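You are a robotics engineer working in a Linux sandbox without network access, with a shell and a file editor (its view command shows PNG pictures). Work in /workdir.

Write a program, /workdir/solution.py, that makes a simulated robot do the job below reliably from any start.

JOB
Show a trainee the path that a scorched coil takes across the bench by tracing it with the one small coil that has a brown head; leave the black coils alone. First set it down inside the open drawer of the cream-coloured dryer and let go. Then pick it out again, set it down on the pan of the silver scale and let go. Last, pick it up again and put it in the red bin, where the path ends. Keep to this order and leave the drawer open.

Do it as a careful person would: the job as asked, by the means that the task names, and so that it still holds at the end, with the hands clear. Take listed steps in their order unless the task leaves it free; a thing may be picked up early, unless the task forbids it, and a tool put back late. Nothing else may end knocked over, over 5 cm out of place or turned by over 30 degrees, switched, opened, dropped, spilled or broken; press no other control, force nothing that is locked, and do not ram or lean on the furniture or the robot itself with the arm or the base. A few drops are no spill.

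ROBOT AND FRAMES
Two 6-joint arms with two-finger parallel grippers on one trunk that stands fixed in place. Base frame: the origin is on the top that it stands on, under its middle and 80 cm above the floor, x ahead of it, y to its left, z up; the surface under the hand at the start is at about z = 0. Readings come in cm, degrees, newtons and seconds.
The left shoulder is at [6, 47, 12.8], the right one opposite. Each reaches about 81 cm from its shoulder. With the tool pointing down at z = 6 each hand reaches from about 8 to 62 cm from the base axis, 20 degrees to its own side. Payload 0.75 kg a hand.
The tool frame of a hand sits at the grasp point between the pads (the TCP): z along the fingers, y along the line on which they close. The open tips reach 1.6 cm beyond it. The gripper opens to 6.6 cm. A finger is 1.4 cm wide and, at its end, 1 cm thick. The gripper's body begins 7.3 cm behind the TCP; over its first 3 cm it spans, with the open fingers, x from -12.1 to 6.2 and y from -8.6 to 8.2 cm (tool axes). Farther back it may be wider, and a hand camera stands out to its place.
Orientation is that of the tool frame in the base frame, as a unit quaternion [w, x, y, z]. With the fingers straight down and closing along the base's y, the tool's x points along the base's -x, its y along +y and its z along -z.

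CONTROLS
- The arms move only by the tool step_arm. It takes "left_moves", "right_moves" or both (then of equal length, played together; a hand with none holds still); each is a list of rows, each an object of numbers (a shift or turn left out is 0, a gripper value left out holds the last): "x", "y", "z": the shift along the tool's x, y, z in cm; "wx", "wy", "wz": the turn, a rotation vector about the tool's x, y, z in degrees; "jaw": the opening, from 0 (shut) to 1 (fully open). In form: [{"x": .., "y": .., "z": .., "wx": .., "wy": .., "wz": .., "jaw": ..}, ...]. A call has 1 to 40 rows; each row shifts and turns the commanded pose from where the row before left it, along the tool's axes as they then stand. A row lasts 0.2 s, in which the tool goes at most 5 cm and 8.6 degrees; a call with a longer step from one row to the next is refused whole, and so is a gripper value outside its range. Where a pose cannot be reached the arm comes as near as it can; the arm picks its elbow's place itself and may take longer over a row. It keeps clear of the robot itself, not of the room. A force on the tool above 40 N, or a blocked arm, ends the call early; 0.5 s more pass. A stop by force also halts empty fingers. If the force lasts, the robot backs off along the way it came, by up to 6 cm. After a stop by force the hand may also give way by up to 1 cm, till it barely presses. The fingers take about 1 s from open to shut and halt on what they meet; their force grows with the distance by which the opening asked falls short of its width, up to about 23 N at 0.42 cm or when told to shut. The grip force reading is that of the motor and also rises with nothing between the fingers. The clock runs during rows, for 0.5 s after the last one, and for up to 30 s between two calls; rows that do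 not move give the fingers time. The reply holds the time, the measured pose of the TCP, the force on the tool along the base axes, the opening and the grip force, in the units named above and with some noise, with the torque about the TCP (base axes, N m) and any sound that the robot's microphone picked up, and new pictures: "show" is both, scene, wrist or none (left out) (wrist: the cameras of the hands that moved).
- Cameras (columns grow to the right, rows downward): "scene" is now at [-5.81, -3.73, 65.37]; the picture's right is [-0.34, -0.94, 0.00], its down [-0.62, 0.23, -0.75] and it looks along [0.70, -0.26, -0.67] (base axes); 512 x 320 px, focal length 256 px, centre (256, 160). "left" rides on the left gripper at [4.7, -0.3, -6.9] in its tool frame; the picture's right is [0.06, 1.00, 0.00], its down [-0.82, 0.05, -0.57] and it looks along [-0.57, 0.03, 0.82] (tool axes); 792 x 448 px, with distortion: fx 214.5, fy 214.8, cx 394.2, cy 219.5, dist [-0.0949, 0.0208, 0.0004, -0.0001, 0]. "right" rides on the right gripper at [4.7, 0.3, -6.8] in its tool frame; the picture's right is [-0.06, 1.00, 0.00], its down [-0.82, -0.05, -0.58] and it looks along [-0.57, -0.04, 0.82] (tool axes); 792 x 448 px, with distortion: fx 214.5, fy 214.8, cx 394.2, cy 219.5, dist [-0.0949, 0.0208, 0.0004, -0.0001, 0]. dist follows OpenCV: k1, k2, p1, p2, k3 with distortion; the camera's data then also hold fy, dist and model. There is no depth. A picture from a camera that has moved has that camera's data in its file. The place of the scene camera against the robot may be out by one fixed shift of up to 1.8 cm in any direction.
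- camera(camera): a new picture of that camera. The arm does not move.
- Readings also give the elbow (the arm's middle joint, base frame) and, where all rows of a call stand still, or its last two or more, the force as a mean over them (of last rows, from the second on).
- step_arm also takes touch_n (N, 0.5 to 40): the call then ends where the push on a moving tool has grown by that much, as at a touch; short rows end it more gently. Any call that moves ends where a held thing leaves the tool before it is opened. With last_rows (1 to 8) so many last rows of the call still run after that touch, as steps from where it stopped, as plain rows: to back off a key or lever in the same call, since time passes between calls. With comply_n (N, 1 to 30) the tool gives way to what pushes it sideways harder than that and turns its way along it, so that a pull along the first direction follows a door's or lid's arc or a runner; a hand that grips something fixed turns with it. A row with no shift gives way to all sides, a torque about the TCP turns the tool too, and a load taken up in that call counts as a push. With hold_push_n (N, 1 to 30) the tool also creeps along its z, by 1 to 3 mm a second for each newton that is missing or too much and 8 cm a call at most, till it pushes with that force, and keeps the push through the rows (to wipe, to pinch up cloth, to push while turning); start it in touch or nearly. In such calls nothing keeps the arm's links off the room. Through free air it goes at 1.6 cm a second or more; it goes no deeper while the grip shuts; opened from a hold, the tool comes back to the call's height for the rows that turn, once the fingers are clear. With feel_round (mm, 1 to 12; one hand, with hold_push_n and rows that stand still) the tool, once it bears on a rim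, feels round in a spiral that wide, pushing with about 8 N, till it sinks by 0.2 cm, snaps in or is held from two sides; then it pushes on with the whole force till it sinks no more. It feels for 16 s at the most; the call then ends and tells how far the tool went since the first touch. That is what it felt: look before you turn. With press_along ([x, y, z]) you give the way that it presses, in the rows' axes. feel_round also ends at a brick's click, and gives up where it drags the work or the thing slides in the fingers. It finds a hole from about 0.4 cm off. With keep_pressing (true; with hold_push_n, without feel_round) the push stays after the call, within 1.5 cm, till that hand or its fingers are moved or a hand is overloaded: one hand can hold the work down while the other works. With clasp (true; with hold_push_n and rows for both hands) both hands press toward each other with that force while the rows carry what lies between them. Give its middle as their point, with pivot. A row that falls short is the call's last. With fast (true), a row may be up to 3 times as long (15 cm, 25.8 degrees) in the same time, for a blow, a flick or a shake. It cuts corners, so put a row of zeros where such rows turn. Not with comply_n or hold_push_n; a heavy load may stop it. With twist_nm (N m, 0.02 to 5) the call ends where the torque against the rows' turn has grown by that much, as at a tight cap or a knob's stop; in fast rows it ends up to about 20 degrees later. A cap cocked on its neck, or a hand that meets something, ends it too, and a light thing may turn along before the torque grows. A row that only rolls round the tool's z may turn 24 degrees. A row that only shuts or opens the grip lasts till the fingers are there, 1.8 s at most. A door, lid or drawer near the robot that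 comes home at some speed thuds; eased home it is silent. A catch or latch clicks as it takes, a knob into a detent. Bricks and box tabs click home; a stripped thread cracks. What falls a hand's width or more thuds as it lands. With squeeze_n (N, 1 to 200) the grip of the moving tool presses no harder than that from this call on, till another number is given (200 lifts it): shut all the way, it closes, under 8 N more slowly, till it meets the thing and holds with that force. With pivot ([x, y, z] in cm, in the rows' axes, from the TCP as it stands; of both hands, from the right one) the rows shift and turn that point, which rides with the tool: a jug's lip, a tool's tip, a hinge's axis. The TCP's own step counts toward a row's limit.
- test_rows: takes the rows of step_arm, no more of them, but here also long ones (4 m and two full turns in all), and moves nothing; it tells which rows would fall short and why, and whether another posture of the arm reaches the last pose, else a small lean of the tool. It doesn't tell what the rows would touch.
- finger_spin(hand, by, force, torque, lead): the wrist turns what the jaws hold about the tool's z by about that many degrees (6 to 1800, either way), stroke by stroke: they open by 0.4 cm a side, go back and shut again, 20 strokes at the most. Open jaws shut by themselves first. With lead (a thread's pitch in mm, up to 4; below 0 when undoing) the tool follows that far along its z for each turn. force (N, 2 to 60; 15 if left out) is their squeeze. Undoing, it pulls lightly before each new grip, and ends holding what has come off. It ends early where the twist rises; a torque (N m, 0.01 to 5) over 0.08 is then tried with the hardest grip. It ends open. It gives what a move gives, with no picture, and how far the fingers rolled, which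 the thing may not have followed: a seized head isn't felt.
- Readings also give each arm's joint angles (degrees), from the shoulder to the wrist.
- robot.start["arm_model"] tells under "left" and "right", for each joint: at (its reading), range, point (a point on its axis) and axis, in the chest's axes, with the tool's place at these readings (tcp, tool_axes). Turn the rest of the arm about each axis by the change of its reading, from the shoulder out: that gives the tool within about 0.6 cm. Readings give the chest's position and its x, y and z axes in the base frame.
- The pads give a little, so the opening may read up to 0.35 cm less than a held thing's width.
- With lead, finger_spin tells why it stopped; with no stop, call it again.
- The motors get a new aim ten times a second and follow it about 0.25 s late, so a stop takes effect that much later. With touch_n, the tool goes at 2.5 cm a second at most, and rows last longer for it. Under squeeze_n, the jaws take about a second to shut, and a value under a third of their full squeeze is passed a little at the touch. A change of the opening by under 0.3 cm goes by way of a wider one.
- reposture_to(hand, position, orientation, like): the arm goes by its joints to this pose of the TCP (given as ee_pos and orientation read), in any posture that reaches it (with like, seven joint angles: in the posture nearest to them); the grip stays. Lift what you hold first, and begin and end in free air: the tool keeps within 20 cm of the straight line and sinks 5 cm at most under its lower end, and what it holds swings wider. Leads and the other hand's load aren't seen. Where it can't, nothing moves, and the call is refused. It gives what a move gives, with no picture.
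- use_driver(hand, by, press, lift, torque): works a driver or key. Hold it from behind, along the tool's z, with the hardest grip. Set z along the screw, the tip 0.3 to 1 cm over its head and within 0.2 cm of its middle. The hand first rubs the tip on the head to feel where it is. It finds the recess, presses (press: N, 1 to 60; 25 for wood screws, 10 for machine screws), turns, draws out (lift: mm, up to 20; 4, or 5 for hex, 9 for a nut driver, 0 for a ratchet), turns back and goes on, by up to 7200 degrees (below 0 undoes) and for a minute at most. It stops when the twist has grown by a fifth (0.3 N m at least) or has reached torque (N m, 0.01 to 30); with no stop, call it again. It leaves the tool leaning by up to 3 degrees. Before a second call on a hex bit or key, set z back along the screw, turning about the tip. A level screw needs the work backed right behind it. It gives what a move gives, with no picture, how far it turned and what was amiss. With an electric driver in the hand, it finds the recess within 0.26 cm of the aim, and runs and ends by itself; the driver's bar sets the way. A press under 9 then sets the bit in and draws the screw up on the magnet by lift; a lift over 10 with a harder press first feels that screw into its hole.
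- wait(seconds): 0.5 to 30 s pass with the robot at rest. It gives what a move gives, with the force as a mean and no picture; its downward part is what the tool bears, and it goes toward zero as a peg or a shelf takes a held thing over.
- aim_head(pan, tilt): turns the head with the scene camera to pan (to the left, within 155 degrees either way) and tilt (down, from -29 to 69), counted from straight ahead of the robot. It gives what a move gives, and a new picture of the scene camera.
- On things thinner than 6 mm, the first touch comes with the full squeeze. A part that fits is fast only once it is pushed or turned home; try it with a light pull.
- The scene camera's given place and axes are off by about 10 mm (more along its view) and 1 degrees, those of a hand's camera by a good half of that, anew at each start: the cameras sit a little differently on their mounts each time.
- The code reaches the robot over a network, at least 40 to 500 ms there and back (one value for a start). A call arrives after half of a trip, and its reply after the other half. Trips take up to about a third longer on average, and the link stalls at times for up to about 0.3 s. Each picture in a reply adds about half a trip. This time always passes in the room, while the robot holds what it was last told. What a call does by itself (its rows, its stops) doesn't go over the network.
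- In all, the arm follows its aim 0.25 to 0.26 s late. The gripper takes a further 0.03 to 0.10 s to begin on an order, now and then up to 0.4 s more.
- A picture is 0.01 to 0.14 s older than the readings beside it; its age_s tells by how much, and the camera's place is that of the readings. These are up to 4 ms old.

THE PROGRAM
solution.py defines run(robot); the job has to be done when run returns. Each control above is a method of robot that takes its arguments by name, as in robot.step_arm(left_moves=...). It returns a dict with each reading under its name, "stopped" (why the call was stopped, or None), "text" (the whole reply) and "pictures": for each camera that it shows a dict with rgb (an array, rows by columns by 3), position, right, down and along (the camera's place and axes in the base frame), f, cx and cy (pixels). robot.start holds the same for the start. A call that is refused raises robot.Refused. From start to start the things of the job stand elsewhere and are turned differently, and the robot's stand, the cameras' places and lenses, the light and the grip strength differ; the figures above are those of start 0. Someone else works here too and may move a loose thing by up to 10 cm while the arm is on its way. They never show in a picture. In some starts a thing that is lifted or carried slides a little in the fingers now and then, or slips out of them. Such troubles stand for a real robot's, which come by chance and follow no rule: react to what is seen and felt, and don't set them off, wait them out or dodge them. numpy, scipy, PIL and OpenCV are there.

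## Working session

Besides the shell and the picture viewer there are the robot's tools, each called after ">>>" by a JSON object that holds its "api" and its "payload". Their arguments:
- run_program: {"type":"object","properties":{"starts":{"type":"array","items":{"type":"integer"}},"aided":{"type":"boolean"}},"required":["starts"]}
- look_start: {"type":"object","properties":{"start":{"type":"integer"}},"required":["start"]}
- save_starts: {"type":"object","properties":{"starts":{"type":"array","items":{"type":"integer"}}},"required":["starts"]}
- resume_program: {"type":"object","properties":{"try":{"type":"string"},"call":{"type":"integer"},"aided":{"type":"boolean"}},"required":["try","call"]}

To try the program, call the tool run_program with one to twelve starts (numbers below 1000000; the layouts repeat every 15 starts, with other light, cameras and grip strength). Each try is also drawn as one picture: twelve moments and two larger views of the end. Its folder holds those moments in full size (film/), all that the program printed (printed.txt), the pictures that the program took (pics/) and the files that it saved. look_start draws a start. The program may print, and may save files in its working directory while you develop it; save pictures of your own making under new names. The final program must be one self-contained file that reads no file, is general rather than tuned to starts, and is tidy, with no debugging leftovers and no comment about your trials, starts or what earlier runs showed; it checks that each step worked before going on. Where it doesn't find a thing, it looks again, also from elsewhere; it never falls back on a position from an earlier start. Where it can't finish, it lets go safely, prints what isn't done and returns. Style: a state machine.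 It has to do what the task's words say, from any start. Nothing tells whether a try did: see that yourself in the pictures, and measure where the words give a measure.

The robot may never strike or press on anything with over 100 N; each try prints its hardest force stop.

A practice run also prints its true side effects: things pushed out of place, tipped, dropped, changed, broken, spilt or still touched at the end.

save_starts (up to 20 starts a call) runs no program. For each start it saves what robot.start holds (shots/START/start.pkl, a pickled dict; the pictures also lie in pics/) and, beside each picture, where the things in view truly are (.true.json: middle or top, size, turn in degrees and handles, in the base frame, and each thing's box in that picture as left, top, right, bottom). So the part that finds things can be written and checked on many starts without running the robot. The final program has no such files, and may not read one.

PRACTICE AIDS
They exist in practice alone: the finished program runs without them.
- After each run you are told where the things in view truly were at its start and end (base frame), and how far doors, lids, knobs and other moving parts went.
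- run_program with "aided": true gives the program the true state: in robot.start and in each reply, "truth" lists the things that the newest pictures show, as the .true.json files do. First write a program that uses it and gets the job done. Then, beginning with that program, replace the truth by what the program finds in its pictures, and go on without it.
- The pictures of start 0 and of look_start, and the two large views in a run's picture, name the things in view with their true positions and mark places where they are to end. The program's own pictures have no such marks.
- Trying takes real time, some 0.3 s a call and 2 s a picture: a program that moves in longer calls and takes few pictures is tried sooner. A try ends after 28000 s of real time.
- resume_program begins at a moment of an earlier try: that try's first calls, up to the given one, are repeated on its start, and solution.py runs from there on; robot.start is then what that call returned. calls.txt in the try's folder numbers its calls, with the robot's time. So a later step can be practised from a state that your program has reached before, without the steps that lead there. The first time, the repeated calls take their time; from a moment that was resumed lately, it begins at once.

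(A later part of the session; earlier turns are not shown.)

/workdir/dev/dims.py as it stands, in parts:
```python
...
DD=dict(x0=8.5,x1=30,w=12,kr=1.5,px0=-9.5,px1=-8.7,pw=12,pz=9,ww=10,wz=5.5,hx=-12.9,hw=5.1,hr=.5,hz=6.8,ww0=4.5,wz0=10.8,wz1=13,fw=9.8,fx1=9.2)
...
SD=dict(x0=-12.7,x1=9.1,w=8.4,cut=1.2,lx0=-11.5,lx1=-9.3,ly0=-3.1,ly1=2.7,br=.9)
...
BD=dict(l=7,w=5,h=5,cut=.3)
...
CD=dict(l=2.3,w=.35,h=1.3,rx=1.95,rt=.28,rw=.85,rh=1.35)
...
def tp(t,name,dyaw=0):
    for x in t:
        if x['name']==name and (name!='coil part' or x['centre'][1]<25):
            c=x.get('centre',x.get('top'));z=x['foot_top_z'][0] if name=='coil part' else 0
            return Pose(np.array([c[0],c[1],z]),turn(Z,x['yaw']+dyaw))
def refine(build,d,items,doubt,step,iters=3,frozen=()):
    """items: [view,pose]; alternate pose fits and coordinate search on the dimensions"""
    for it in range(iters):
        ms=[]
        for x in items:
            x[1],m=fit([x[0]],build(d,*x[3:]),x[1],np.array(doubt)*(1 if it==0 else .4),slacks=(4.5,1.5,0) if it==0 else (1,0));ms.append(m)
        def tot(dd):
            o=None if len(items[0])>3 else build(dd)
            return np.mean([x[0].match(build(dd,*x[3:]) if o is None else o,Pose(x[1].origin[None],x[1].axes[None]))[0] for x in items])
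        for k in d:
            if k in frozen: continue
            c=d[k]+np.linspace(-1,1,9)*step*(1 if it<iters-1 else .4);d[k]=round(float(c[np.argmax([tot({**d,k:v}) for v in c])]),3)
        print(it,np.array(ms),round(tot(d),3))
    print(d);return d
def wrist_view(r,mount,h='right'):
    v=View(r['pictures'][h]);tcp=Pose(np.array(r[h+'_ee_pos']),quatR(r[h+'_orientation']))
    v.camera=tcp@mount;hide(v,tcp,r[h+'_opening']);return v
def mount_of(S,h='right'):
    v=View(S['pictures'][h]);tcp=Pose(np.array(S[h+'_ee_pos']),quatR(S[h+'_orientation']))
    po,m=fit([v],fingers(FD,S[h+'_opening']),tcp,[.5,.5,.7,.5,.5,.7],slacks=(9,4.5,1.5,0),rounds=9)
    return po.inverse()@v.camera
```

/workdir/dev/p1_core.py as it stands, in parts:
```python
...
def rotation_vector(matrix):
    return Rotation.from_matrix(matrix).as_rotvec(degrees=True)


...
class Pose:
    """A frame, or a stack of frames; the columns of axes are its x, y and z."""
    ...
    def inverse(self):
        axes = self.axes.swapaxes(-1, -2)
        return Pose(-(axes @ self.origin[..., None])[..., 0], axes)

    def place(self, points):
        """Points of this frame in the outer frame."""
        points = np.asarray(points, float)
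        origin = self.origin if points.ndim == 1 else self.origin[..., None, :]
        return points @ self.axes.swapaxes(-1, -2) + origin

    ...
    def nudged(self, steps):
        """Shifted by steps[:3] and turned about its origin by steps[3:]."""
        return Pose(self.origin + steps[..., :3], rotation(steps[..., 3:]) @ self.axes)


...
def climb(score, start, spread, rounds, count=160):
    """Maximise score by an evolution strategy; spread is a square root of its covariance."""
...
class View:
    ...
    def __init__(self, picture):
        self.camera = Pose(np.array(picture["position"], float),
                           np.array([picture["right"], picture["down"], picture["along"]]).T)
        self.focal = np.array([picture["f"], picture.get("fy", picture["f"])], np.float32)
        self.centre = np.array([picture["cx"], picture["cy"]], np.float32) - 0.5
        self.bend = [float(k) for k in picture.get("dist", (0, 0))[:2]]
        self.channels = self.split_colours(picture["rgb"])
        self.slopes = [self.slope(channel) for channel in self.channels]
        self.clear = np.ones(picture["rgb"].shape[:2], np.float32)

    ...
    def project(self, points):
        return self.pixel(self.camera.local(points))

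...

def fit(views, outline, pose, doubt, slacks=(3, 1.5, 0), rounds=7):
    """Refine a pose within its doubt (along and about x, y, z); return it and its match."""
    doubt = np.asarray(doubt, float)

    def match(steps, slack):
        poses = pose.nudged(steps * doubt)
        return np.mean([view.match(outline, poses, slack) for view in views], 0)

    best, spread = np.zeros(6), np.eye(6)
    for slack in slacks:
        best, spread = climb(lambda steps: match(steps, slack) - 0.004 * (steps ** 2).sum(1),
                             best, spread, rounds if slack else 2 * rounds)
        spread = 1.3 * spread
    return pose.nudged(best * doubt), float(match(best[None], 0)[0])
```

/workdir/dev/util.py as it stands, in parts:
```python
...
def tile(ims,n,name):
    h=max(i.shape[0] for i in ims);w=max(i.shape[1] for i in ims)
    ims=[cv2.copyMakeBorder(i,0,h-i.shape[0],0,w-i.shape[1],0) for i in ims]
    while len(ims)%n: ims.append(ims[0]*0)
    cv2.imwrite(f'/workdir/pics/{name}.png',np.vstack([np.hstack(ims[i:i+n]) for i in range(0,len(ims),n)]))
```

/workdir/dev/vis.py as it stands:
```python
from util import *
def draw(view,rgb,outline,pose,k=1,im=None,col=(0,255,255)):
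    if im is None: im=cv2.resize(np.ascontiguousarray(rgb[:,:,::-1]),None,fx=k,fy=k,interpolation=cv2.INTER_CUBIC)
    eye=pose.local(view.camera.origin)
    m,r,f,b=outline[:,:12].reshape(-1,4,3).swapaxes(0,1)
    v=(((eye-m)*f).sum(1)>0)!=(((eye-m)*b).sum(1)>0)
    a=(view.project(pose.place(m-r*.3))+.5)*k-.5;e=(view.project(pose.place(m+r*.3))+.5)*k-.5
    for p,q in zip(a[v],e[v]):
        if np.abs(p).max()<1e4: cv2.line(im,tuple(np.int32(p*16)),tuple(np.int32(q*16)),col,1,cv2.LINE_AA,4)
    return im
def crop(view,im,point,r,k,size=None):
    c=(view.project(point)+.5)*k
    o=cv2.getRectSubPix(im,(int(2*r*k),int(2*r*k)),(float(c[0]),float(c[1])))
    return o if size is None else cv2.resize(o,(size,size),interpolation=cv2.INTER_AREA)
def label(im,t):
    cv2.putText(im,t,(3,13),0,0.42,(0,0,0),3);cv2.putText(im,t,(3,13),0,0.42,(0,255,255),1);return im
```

```bash
cd /workdir; python3 - <<'E'
s=open('dev/p1_core.py').read()
i=s.index('def fit(')
s=s[:i]+'''def fit(view, outline, pose, doubt, slacks=(3, 1.5, 0), rounds=7, sway=None):
    """Refine a pose in a view; return it and its match.

    doubt is how far it may be off along and about x, y and z; sway is how far the
    camera may be turned about its pivot.
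    """
    sway = view.sway if sway is None else sway
    lever = np.radians(np.cross(np.eye(3), pose.origin - view.pivot))
    swing = sway * np.hstack([lever, np.eye(3)])
    scale = np.linalg.cholesky(np.diag(np.square(doubt)) + swing.T @ swing).T

    def match(steps, slack):
        return view.match(outline, pose.nudged(steps @ scale), slack)

    best, spread = np.zeros(6), np.eye(6)
    for slack in slacks:
        best, spread = climb(lambda steps: match(steps, slack) - 0.004 * (steps ** 2).sum(1),
                             best, spread, rounds if slack else 2 * rounds)
        spread = 1.3 * spread
    return pose.nudged(best @ scale), float(match(best[None], 0)[0])
'''
s=s.replace('''        self.focal = np''','''        self.pivot, self.sway = self.camera.origin, 1.0
        self.focal = np''')
open('dev/p1_core.py','w').write(s)
s=open('dev/dims.py').read()
s=s.replace("fit([x[0]],","fit(x[0],").replace("fit([v],","fit(v,").replace("rounds=9)","rounds=9,sway=0)").replace("[.5,.5,.7,.5,.5,.7]","[.5,.5,.7,.3,.3,.5]")
s=s.replace("slacks=(4.5,1.5,0) if it==0 else (1,0))","slacks=(9,4.5,1.5,0) if it==0 else (1,0),sway=None if it==0 else .7)")
s=s.replace("v.camera=tcp@mount;","v.camera=tcp@mount;v.pivot=tcp.origin;v.sway=3.;v.tcp=tcp;")
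open('dev/dims.py','w').write(s)
E
cat > t7.py <<'E'
import sys;sys.path.insert(0,'dev')
from dims import *
what=sys.argv[1]
build,d,name,dy,idx,doubt,step,rr={'dryer':(dryer,DD,'dryer drawer tray',90,[1,4,6,8,12],[.7]*3+[.1]*3,.6,130),'scale':(scale,SD,'parts scale pan',90,[1,17,18],[.7]*3+[.1]*3,.4,110),
 'bin':(binm,BD,'reject bin',0,[1,19,20],[.7]*3+[.1]*3,.3,110),'coil':(coil,CD,'coil part',0,[22,23,24,25],[.6]*3+[.1]*3,.12,45)}[what]
items=[];ims=[]
for s in [3,5,7,9,11]:
    L=pickle.load(open(f'runs/006_start{s}/log.pkl','rb'));m=mount_of(L[0]);T=tp(L[0]['truth'],name,dy)
    for n in idx:
        v=wrist_view(L[n],m);c=v.project(T.origin)
        if 30<c[0]<760 and 10<c[1]<300: v.rgb=L[n]['pictures']['right']['rgb'];v.tag=f'{s}/{n}';items.append([v,T,T])
    del L
refine(build,d,items,doubt,step,4,frozen=('l',) if what=='coil' else ())
for v,p,T in items:
    E=T@p.inverse();true=E@v.tcp
    m=v.match(build(d),Pose(p.origin[None],p.axes[None]))[0]
    print(v.tag,true.origin-v.tcp.origin,rotation_vector(E.axes),round(m,2))
    k=3 if what=='coil' else 1.5
    ims.append(label(crop(v,draw(v,v.rgb,build(d),p,k),p.place([8*(what=='dryer'),0,3]),rr,k,310),f'{v.tag} {m:.2f}'))
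tile(ims[:15],5,what)
E
python3 t7.py dryer & python3 t7.py coil > coil.txt; wait; cat coil.txt
```

```text
0 [0.48 0.41 0.43 0.44 0.41 0.44 0.49 0.47 0.43 0.47 0.49 0.43 0.45 0.44 0.4  0.51 0.51 0.45 0.43 0.46 0.46 0.44 0.37 0.46 0.44] 0.489
1 [0.59 0.59 0.52 0.49 0.44 0.53 0.57 0.51 0.47 0.53 0.57 0.54 0.5  0.47 0.47 0.61 0.57 0.53 0.49 0.51 0.55 0.54 0.49 0.52 0.49] 0.525
2 [0.59 0.59 0.52 0.49 0.44 0.54 0.57 0.51 0.49 0.53 0.58 0.55 0.5  0.48 0.49 0.61 0.58 0.53 0.51 0.51 0.57 0.55 0.49 0.52 0.51] 0.531
3 [0.62 0.6  0.51 0.5  0.45 0.54 0.57 0.5  0.51 0.53 0.59 0.57 0.52 0.49 0.49 0.63 0.59 0.54 0.52 0.51 0.58 0.57 0.5  0.53 0.51] 0.543
{'x0': 8.35, 'x1': 30.0, 'w': 12.27, 'kr': 1.95, 'px0': -9.5, 'px1': -8.34, 'pw': 12.0, 'pz': 9.15, 'ww': 10.0, 'wz': 5.71, 'hx': -12.9, 'hw': 4.53, 'hr': 0.44, 'hz': 6.74, 'ww0': 5.04, 'wz0': 10.89, 'wz1': 13.06, 'fw': 10.55, 'fx1': 7.16}
3/1 [0.84 0.28 0.4 ] [2.19 3.3  1.22] 0.64
3/4 [0.25 0.14 0.19] [2.46 2.27 0.83] 0.61
3/6 [-0.25  0.35  0.25] [1.82 2.12 0.3 ] 0.51
3/8 [0.01 0.18 0.15] [-0.51  0.64  0.21] 0.49
3/12 [0.23 0.8  0.02] [0.96 0.98 0.01] 0.43
5/1 [0.68 0.02 0.67] [6.13 0.02 3.86] 0.55
5/4 [0.68 0.73 0.76] [ 4.29 -1.16  2.21] 0.58
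5/6 [0.59 0.58 0.94] [ 2.03 -1.61  0.62] 0.5
5/8 [ 0.97 -0.08  0.33] [ 5.34 -1.65  2.44] 0.52
5/12 [0.78 0.14 0.28] [ 4.51 -1.47  3.47] 0.54
7/1 [ 0.95 -0.31  0.37] [ 1.18  4.37 -3.16] 0.6
7/4 [0.36 0.18 0.17] [-0.36  3.16 -2.93] 0.58
7/6 [-0.02  0.46  0.4 ] [ 0.44  3.68 -2.9 ] 0.52
7/8 [ 0.69 -0.39  0.07] [ 1.99  3.87 -2.91] 0.5
7/12 [0.05 0.18 0.17] [ 1.19  2.16 -2.23] 0.5
9/1 [ 0.74 -0.77  0.65] [-2.35  3.65  3.11] 0.64
9/4 [ 0.23 -0.48  0.53] [-3.39  3.37  4.41] 0.6
9/6 [-0.31 -0.47  0.72] [-4.78  3.84  4.64] 0.54
9/8 [ 0.76 -1.07  0.33] [-2.62  4.98  4.62] 0.53
9/12 [ 0.16 -0.16  0.41] [-3.43  1.9   4.65] 0.51
11/1 [ 0.96 -0.21  0.47] [ 0.6  -0.05 -1.76] 0.6
11/4 [ 0.36 -0.33  0.45] [-0.01 -0.32 -1.26] 0.57
11/6 [-0.31 -0.49  0.51] [-1.23 -0.39 -1.04] 0.5
11/8 [ 0.67 -0.65  0.29] [ 0.86  0.39 -1.89] 0.53
11/12 [ 0.37 -0.03  0.26] [-0.74 -1.12 -1.07] 0.5
0 [0.52 0.57 0.6  0.55 0.51 0.59 0.63 0.61 0.5  0.56 0.58 0.64 0.44 0.5  0.56 0.52 0.53 0.59 0.64 0.63] 0.575
1 [0.54 0.59 0.62 0.56 0.51 0.6  0.64 0.62 0.51 0.59 0.61 0.68 0.46 0.52 0.59 0.56 0.55 0.6  0.67 0.66] 0.583
2 [0.54 0.59 0.62 0.57 0.51 0.6  0.64 0.63 0.51 0.59 0.61 0.68 0.46 0.52 0.6  0.56 0.55 0.6  0.67 0.67] 0.586
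3 [0.54 0.59 0.62 0.57 0.51 0.6  0.64 0.63 0.51 0.59 0.61 0.68 0.46 0.52 0.6  0.56 0.55 0.6  0.67 0.67] 0.587
{'l': 2.3, 'w': 0.35, 'h': 1.3, 'rx': 1.95, 'rt': 0.322, 'rw': 0.94, 'rh': 1.392}
3/22 [-0.34  0.18 -0.07] [ 1.11  2.03 -0.92] 0.54
3/23 [-0.45  0.17  0.06] [ 0.74  1.49 -0.35] 0.6
3/24 [-0.23 -0.02 -0.31] [1.15 2.45 0.63] 0.62
3/25 [-0.1  -0.22 -0.57] [0.13 4.43 0.3 ] 0.56
5/22 [-0.53  1.34  0.15] [4.15 1.92 0.18] 0.51
5/23 [-0.6  1.1  0.3] [4.72 1.94 0.51] 0.6
5/24 [-0.52  0.95  0.15] [4.64 2.24 0.04] 0.64
5/25 [-1.6   0.75 -0.06] [4.75 4.51 0.78] 0.63
7/22 [ 0.08 -0.73  0.04] [-1.35 -1.09 -4.76] 0.51
7/23 [ 0.2  -0.79  0.19] [-1.43 -0.31 -3.04] 0.59
7/24 [ 0.26 -0.84  0.07] [-0.72  0.1  -3.14] 0.61
7/25 [ 0.53 -0.65 -0.37] [-1.01  0.33 -3.41] 0.68
9/22 [ 0.06 -0.39  0.07] [-3.02 -3.59  7.45] 0.46
9/23 [ 0.09 -0.21  0.02] [-3.38 -3.53  7.37] 0.52
9/24 [ 0.11 -0.1   0.28] [-3.71 -1.92  5.76] 0.6
9/25 [0.67 0.14 0.2 ] [-2.87 -1.67  6.44] 0.56
11/22 [-0.44  0.13  0.89] [ 1.68 -3.16  1.09] 0.56
11/23 [-0.22  0.27  0.23] [ 1.47 -2.96 -0.53] 0.61
11/24 [-0.33  0.28  0.46] [ 1.46 -3.3  -0.26] 0.67
11/25 [-0.25  0.48  0.21] [ 1.95 -1.25  0.26] 0.67
```

View /workdir/pics/dryer.png

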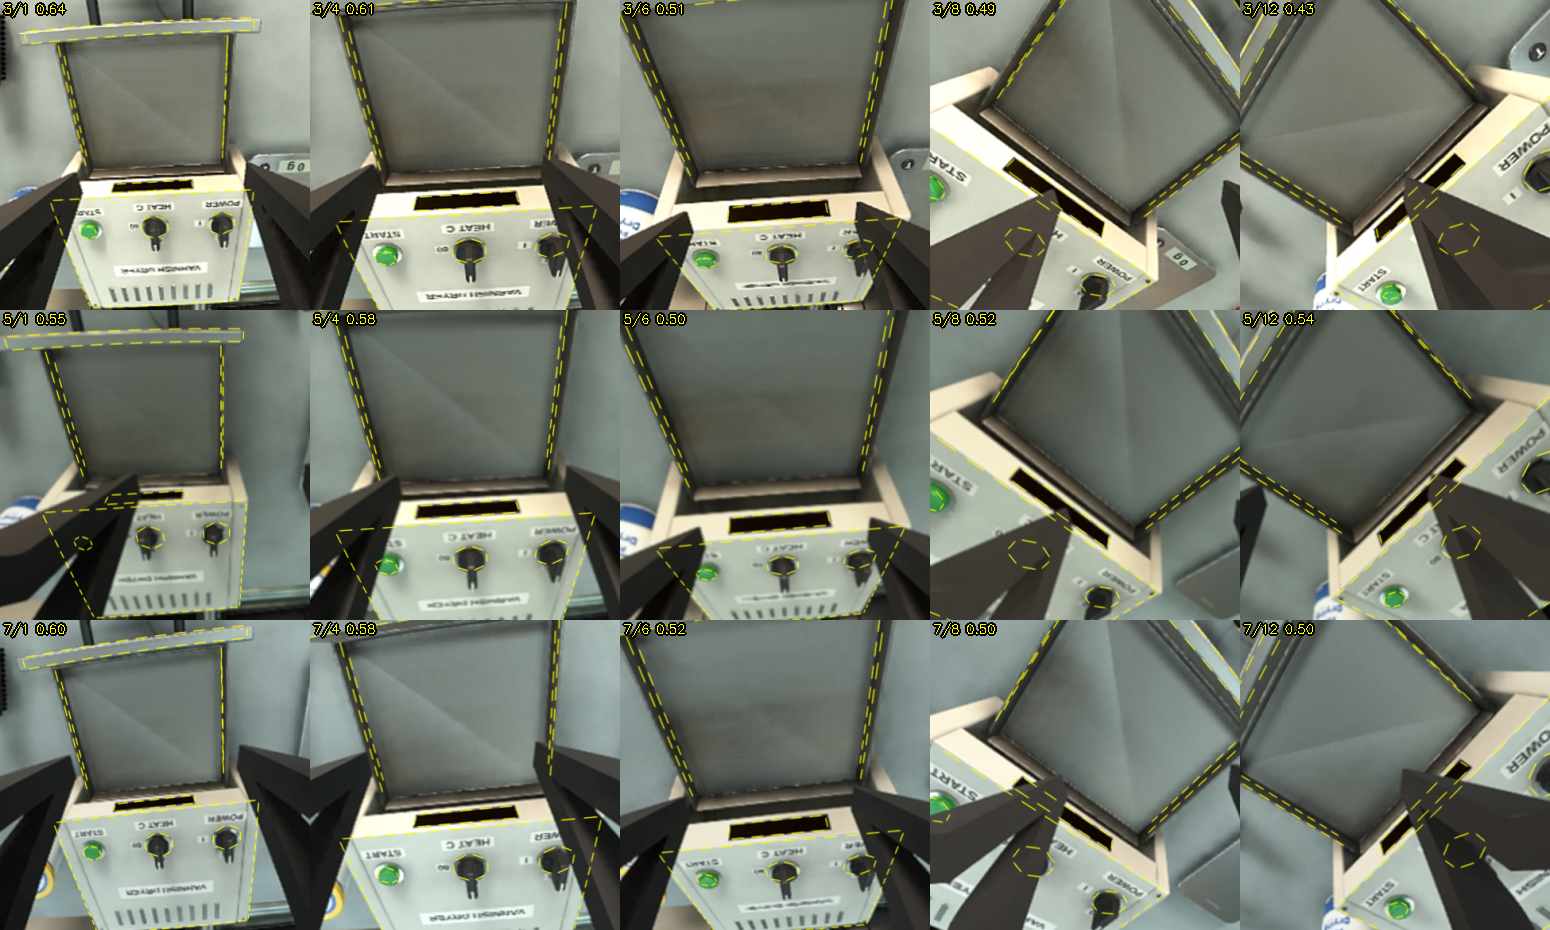

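View /workdir/pics/coil.png

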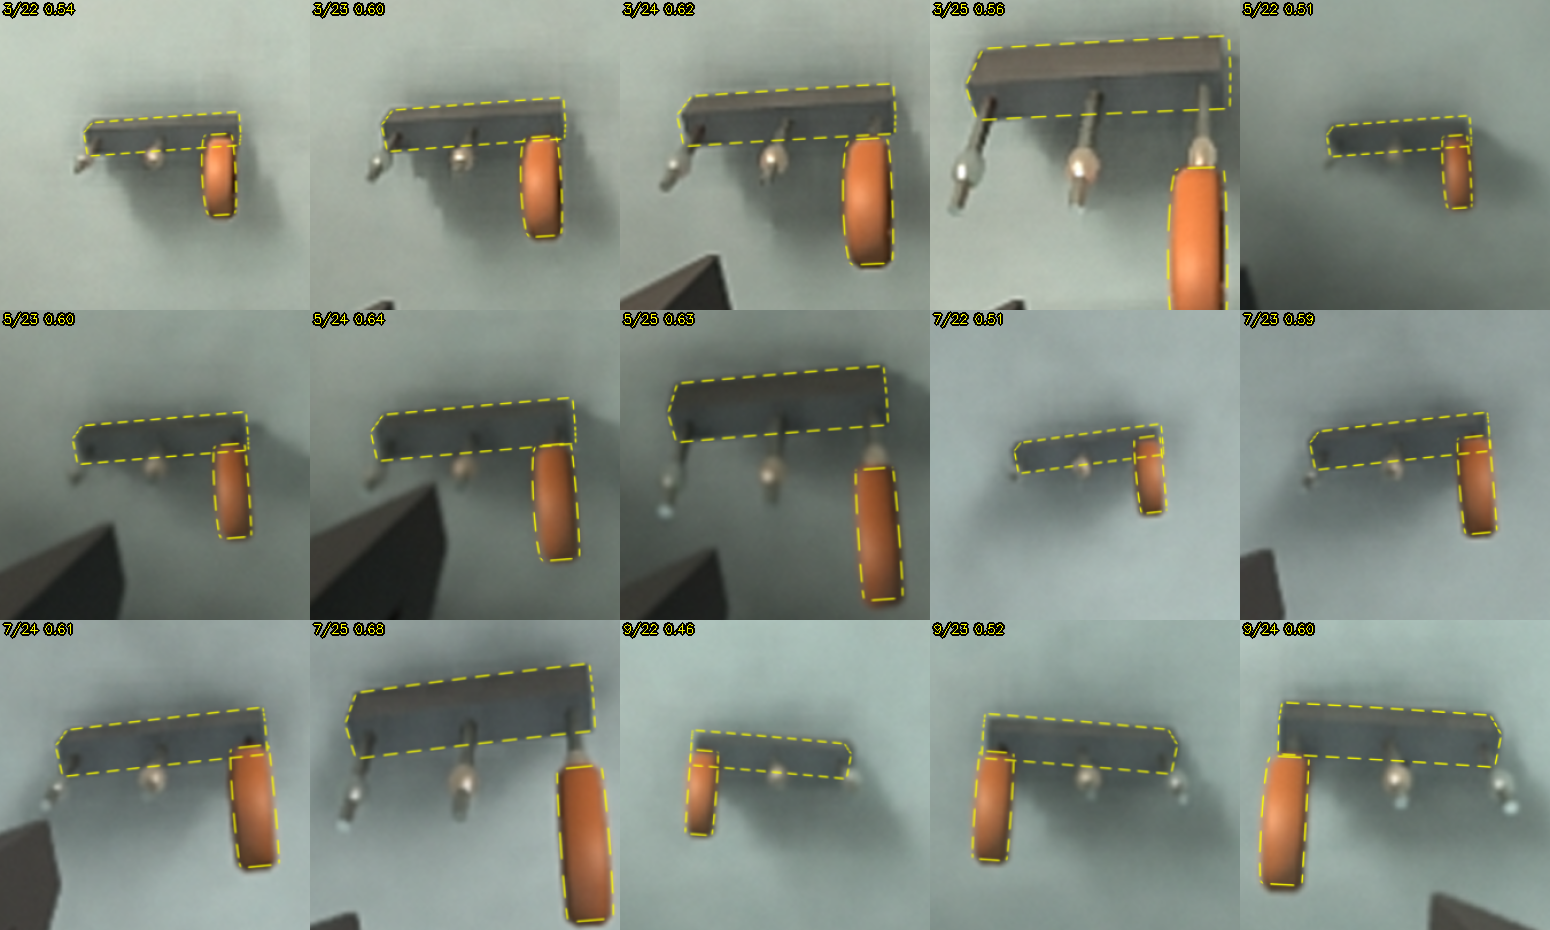

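```bash
cd /workdir && ls . dev pics runs && cat dev/p1_core.py
```

```text
.:
coil.txt
dev
pics
runs
shots
show_truth.py
solution.py
start0
t1.py
t2.py
t3.py
t4.py
t5.py
t6.py
t7.py

dev:
dims.py
e1.py
e2.py
e3.py
e4.py
p1_core.py
util.py
vis.py
xlib.py

pics:
coil.png
dryer.png
m1.png
m2.png
m3.png

runs:
003_start0
004_start0
005_start0
006_start11
006_start3
006_start5
006_start7
006_start9
"""Trace the path of the brown-headed coil: dryer drawer, scale, red bin.

Lengths are in cm and angles in degrees, in the robot's base frame unless stated.
Things are found by fitting their known outlines to the edges in the pictures.
"""
from dataclasses import dataclass, replace

import cv2
import numpy as np
from scipy.spatial.transform import Rotation

X, Y, Z = np.eye(3)
RANDOM = np.random.default_rng(0)


# ---------------------------------------------------------------- geometry

def rotation(vector):
    """Matrices of rotation vectors, for any leading shape."""
    vector = np.asarray(vector, float)
    matrices = Rotation.from_rotvec(vector.reshape(-1, 3), degrees=True).as_matrix()
    return matrices.reshape(vector.shape + (3,))


def turn(axis, angle):
    return rotation(np.multiply.outer(angle, axis))


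def rotation_vector(matrix):
    return Rotation.from_matrix(matrix).as_rotvec(degrees=True)


def heading(vector):
    return np.degrees(np.arctan2(vector[..., 1], vector[..., 0]))


def wrap(angle):
    return (angle + 180) % 360 - 180


def length(vector):
    return np.linalg.norm(vector, axis=-1)


def grid(*ranges):
    return np.stack(np.meshgrid(*ranges, indexing="ij"), -1).reshape(-1, len(ranges))


@dataclass(frozen=True)
class Pose:
    """A frame, or a stack of frames; the columns of axes are its x, y and z."""
    origin: np.ndarray
    axes: np.ndarray

    def __matmul__(self, other):
        origin = self.origin + (self.axes @ other.origin[..., None])[..., 0]
        return Pose(origin, self.axes @ other.axes)

    def __getitem__(self, index):
        return Pose(self.origin[index], self.axes[index])

    def inverse(self):
        axes = self.axes.swapaxes(-1, -2)
        return Pose(-(axes @ self.origin[..., None])[..., 0], axes)

    def place(self, points):
        """Points of this frame in the outer frame."""
        points = np.asarray(points, float)
        origin = self.origin if points.ndim == 1 else self.origin[..., None, :]
        return points @ self.axes.swapaxes(-1, -2) + origin

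    def local(self, points):
        return self.inverse().place(points)

    def moved(self, shift):
        return Pose(self.origin + shift, self.axes)

    def nudged(self, steps):
        """Shifted by steps[:3] and turned about its origin by steps[3:]."""
        return Pose(self.origin + steps[..., :3], rotation(steps[..., 3:]) @ self.axes)


def level_pose(x, y, yaw):
    return Pose(np.stack([x, y, np.zeros_like(x)], -1), turn(Z, yaw))


def climb(score, start, spread, rounds, count=160):
    """Maximise score by an evolution strategy; spread is a square root of its covariance."""
    mean = np.asarray(start, float)
    for _ in range(rounds):
        trials = mean + RANDOM.standard_normal((count, len(mean))) @ spread.T
        trials[0] = mean
        best = trials[np.argsort(score(trials))[-count // 8:]]
        covariance = 0.75 * (best - mean).T @ (best - mean) / len(best) + 0.25 * spread @ spread.T
        spread = np.linalg.cholesky(covariance + 1e-10 * np.eye(len(mean)))
        mean = best.mean(0)
    return mean, spread


# ---------------------------------------------------------------- outlines
# An outline is an array with one row for each short piece of edge: its middle, its
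# run, the normals of the two faces that meet there, the colour channel in which it
# shows, whether the inside is higher (1), lower (-1) or either (0) in that channel,
# and a weight. A piece counts where just one of its two faces looks at the camera.

SHADE, BROWN, RED, GREEN = range(4)


def edge(start, end, front, back, channel, contrast, spacing, weight=1.0):
    start, end = np.asarray(start, float), np.asarray(end, float)
    count = max(1, round(length(end - start) / spacing))
    run = (end - start) / count
    return np.array([[*(start + (i + 0.5) * run), *run, *front, *back, channel, contrast, weight]
                     for i in range(count)])


def mark(corners, height, *look):
    """The rim of a figure on a top face; corners run anticlockwise."""
    corners = [(x, y, height) for x, y in corners]
    return np.vstack([edge(a, b, Z, 0 * Z, *look)
                      for a, b in zip(corners, corners[1:] + corners[:1])])


def prism(corners, low, high, *look):
    """The silhouette of an upright convex prism; corners run anticlockwise."""
    corners = np.array([(x, y, 0.0) for x, y in corners])
    ends = np.roll(corners, -1, 0)
    sides = np.cross(ends - corners, Z)
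    pieces = []
    for a, b, side, before in zip(corners, ends, sides, np.roll(sides, 1, 0)):
        pieces += [edge(a + high * Z, b + high * Z, Z, side, *look),
                   edge(a + low * Z, b + low * Z, side, -Z, *look),
                   edge(a + low * Z, a + high * Z, before, side, *look)]
    return np.vstack(pieces)


def rectangle(x0, x1, y0, y1, cut=0.0):
    """Corners of a rectangle, with each of them cut off if cut is given."""
    if not cut:
        return [(x0, y0), (x1, y0), (x1, y1), (x0, y1)]
    return [(x0 + cut, y0), (x1 - cut, y0), (x1, y0 + cut), (x1, y1 - cut),
            (x1 - cut, y1), (x0 + cut, y1), (x0, y1 - cut), (x0, y0 + cut)]


def oval(x, y, half_x, half_y, count=8):
    angles = np.arange(count) * 2 * np.pi / count
    return list(zip(x + half_x * np.cos(angles), y + half_y * np.sin(angles)))


def set_at(outline, pose):
    vectors = outline[:, :12].reshape(-1, 4, 3) @ pose.axes.T
    vectors[:, 0] += pose.origin
    return np.hstack([vectors.reshape(-1, 12), outline[:, 12:]])


# ---------------------------------------------------------------- pictures

class View:
    """A picture with its camera (x right, y down, z along the view)."""

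    def __init__(self, picture):
        self.camera = Pose(np.array(picture["position"], float),
                           np.array([picture["right"], picture["down"], picture["along"]]).T)
        self.pivot, self.sway = self.camera.origin, 1.0
        self.focal = np.array([picture["f"], picture.get("fy", picture["f"])], np.float32)
        self.centre = np.array([picture["cx"], picture["cy"]], np.float32) - 0.5
        self.bend = [float(k) for k in picture.get("dist", (0, 0))[:2]]
        self.channels = self.split_colours(picture["rgb"])
        self.slopes = [self.slope(channel) for channel in self.channels]
        self.clear = np.ones(picture["rgb"].shape[:2], np.float32)

    @staticmethod
    def split_colours(rgb):
        light = np.log(rgb.astype(np.float32) + 6)
        redder, greener = light[..., 0] - light[..., 1], light[..., 1] - light[..., 2]
        grey = (rgb.mean(-1) > 60) & (np.abs(redder) < 0.3) & (np.abs(greener) < 0.3)
        redder -= np.median(redder[grey])
        greener -= np.median(greener[grey])
        brown = np.clip(np.minimum(redder, 2.2 * greener), 0, 0.5)
        brown *= np.clip((1.0 - redder) / 0.2, 0, 1)
        red = np.clip(redder - np.maximum(greener, 0) - 0.15, 0, 0.6)
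        green = np.clip(np.minimum(-redder, greener) - 0.1, 0, 0.4)
        return [np.log(rgb.max(-1).astype(np.float32) + 12), brown, red, green]

    @staticmethod
    def slope(channel):
        soft = cv2.GaussianBlur(channel, (0, 0), 0.6)
        return np.dstack([cv2.Scharr(soft, -1, 1, 0), cv2.Scharr(soft, -1, 0, 1)]) / 32

    def pixel(self, seen):
        """Pixels of points given in the camera's frame."""
        flat = np.clip(seen[..., :2] / np.maximum(seen[..., 2:], 0.1), -4, 4)
        square = flat[..., :1] ** 2 + flat[..., 1:] ** 2
        return flat * (1 + square * (self.bend[0] + square * self.bend[1])) * self.focal + self.centre

    def project(self, points):
        return self.pixel(self.camera.local(points))

    def ray(self, pixels):
        """Directions through pixels, scaled to unit depth."""
        bent = flat = (np.asarray(pixels, float) - self.centre) / self.focal
        for _ in range(12):
            square = (flat ** 2).sum(-1, keepdims=True)
            flat = bent / (1 + square * (self.bend[0] + square * self.bend[1]))
        return np.concatenate([flat, np.ones_like(flat[..., :1])], -1) @ self.camera.axes.T

    def at_height(self, pixel, height):
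        ray = self.ray(pixel)
        return self.camera.origin + ray * (height - self.camera.origin[2]) / min(ray[2], -1e-3)

    def match(self, outline, poses, slack=0.0, unseen=0.3):
        """How well the picture's edges follow the outline at each of a stack of poses.

        The result runs up to 1. Edges may lie slack pixels off; parts that are hidden
        or outside the picture count as unseen.
        """
        seen = self.camera.inverse() @ poses
        eye = seen.inverse().origin
        middle, run, front, back = outline[:, :12].reshape(-1, 4, 3).swapaxes(0, 1)
        side = ((eye @ front.T > (front * middle).sum(1)).astype(np.float32)
                - (eye @ back.T > (back * middle).sum(1)))
        start = self.pixel(seen.place(middle - run / 2).astype(np.float32))
        end = self.pixel(seen.place(middle + run / 2).astype(np.float32))
        pixels, along = (start + end) / 2, end - start
        size = np.hypot(along[..., 0], along[..., 1]) + 1e-6
        inward = np.dstack([along[..., 1], -along[..., 0]]) * (side / size)[..., None]
        weight = np.minimum(size, 12) * np.abs(side) * outline[:, 14]
        strength = np.full(size.shape, -1.0, np.float32)
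        for channel in np.unique(outline[:, 12]).astype(int):
            rows = outline[:, 12] == channel
            normal, contrast = inward[:, rows], outline[rows, 13].astype(np.float32)
            for offset in np.linspace(-slack, slack, 1 + 2 * int(np.ceil(slack / 1.5))):
                slope = sample(self.slopes[channel], pixels[:, rows] + float(offset) * normal)
                across = slope[..., 0] * normal[..., 0] + slope[..., 1] * normal[..., 1]
                astray = slope[..., 0] * normal[..., 1] - slope[..., 1] * normal[..., 0]
                rise = np.maximum(across * contrast, np.abs(across) * (1 - 0.85 * np.abs(contrast)))
                value = (rise - 0.7 * np.abs(astray)) / (np.abs(across) + np.abs(astray) + 0.04)
                strength[:, rows] = np.maximum(strength[:, rows], value)
        clear = sample(self.clear, pixels)
        return (weight * (clear * strength + (1 - clear) * unseen)).sum(1) / (weight.sum(1) + 1e-6)


def sample(image, pixels):
    return cv2.remap(image, np.ascontiguousarray(pixels, np.float32), None, cv2.INTER_LINEAR)


def fit(view, outline, pose, doubt, slacks=(3, 1.5, 0), rounds=7, sway=None):
    """Refine a pose in a view; return it and its match.

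    doubt is how far it may be off along and about x, y and z; sway is how far the
    camera may be turned about its pivot.
    """
    sway = view.sway if sway is None else sway
    lever = np.radians(np.cross(np.eye(3), pose.origin - view.pivot))
    swing = sway * np.hstack([lever, np.eye(3)])
    scale = np.linalg.cholesky(np.diag(np.square(doubt)) + swing.T @ swing).T

    def match(steps, slack):
        return view.match(outline, pose.nudged(steps @ scale), slack)

    best, spread = np.zeros(6), np.eye(6)
    for slack in slacks:
        best, spread = climb(lambda steps: match(steps, slack) - 0.004 * (steps ** 2).sum(1),
                             best, spread, rounds if slack else 2 * rounds)
        spread = 1.3 * spread
    return pose.nudged(best @ scale), float(match(best[None], 0)[0])
```

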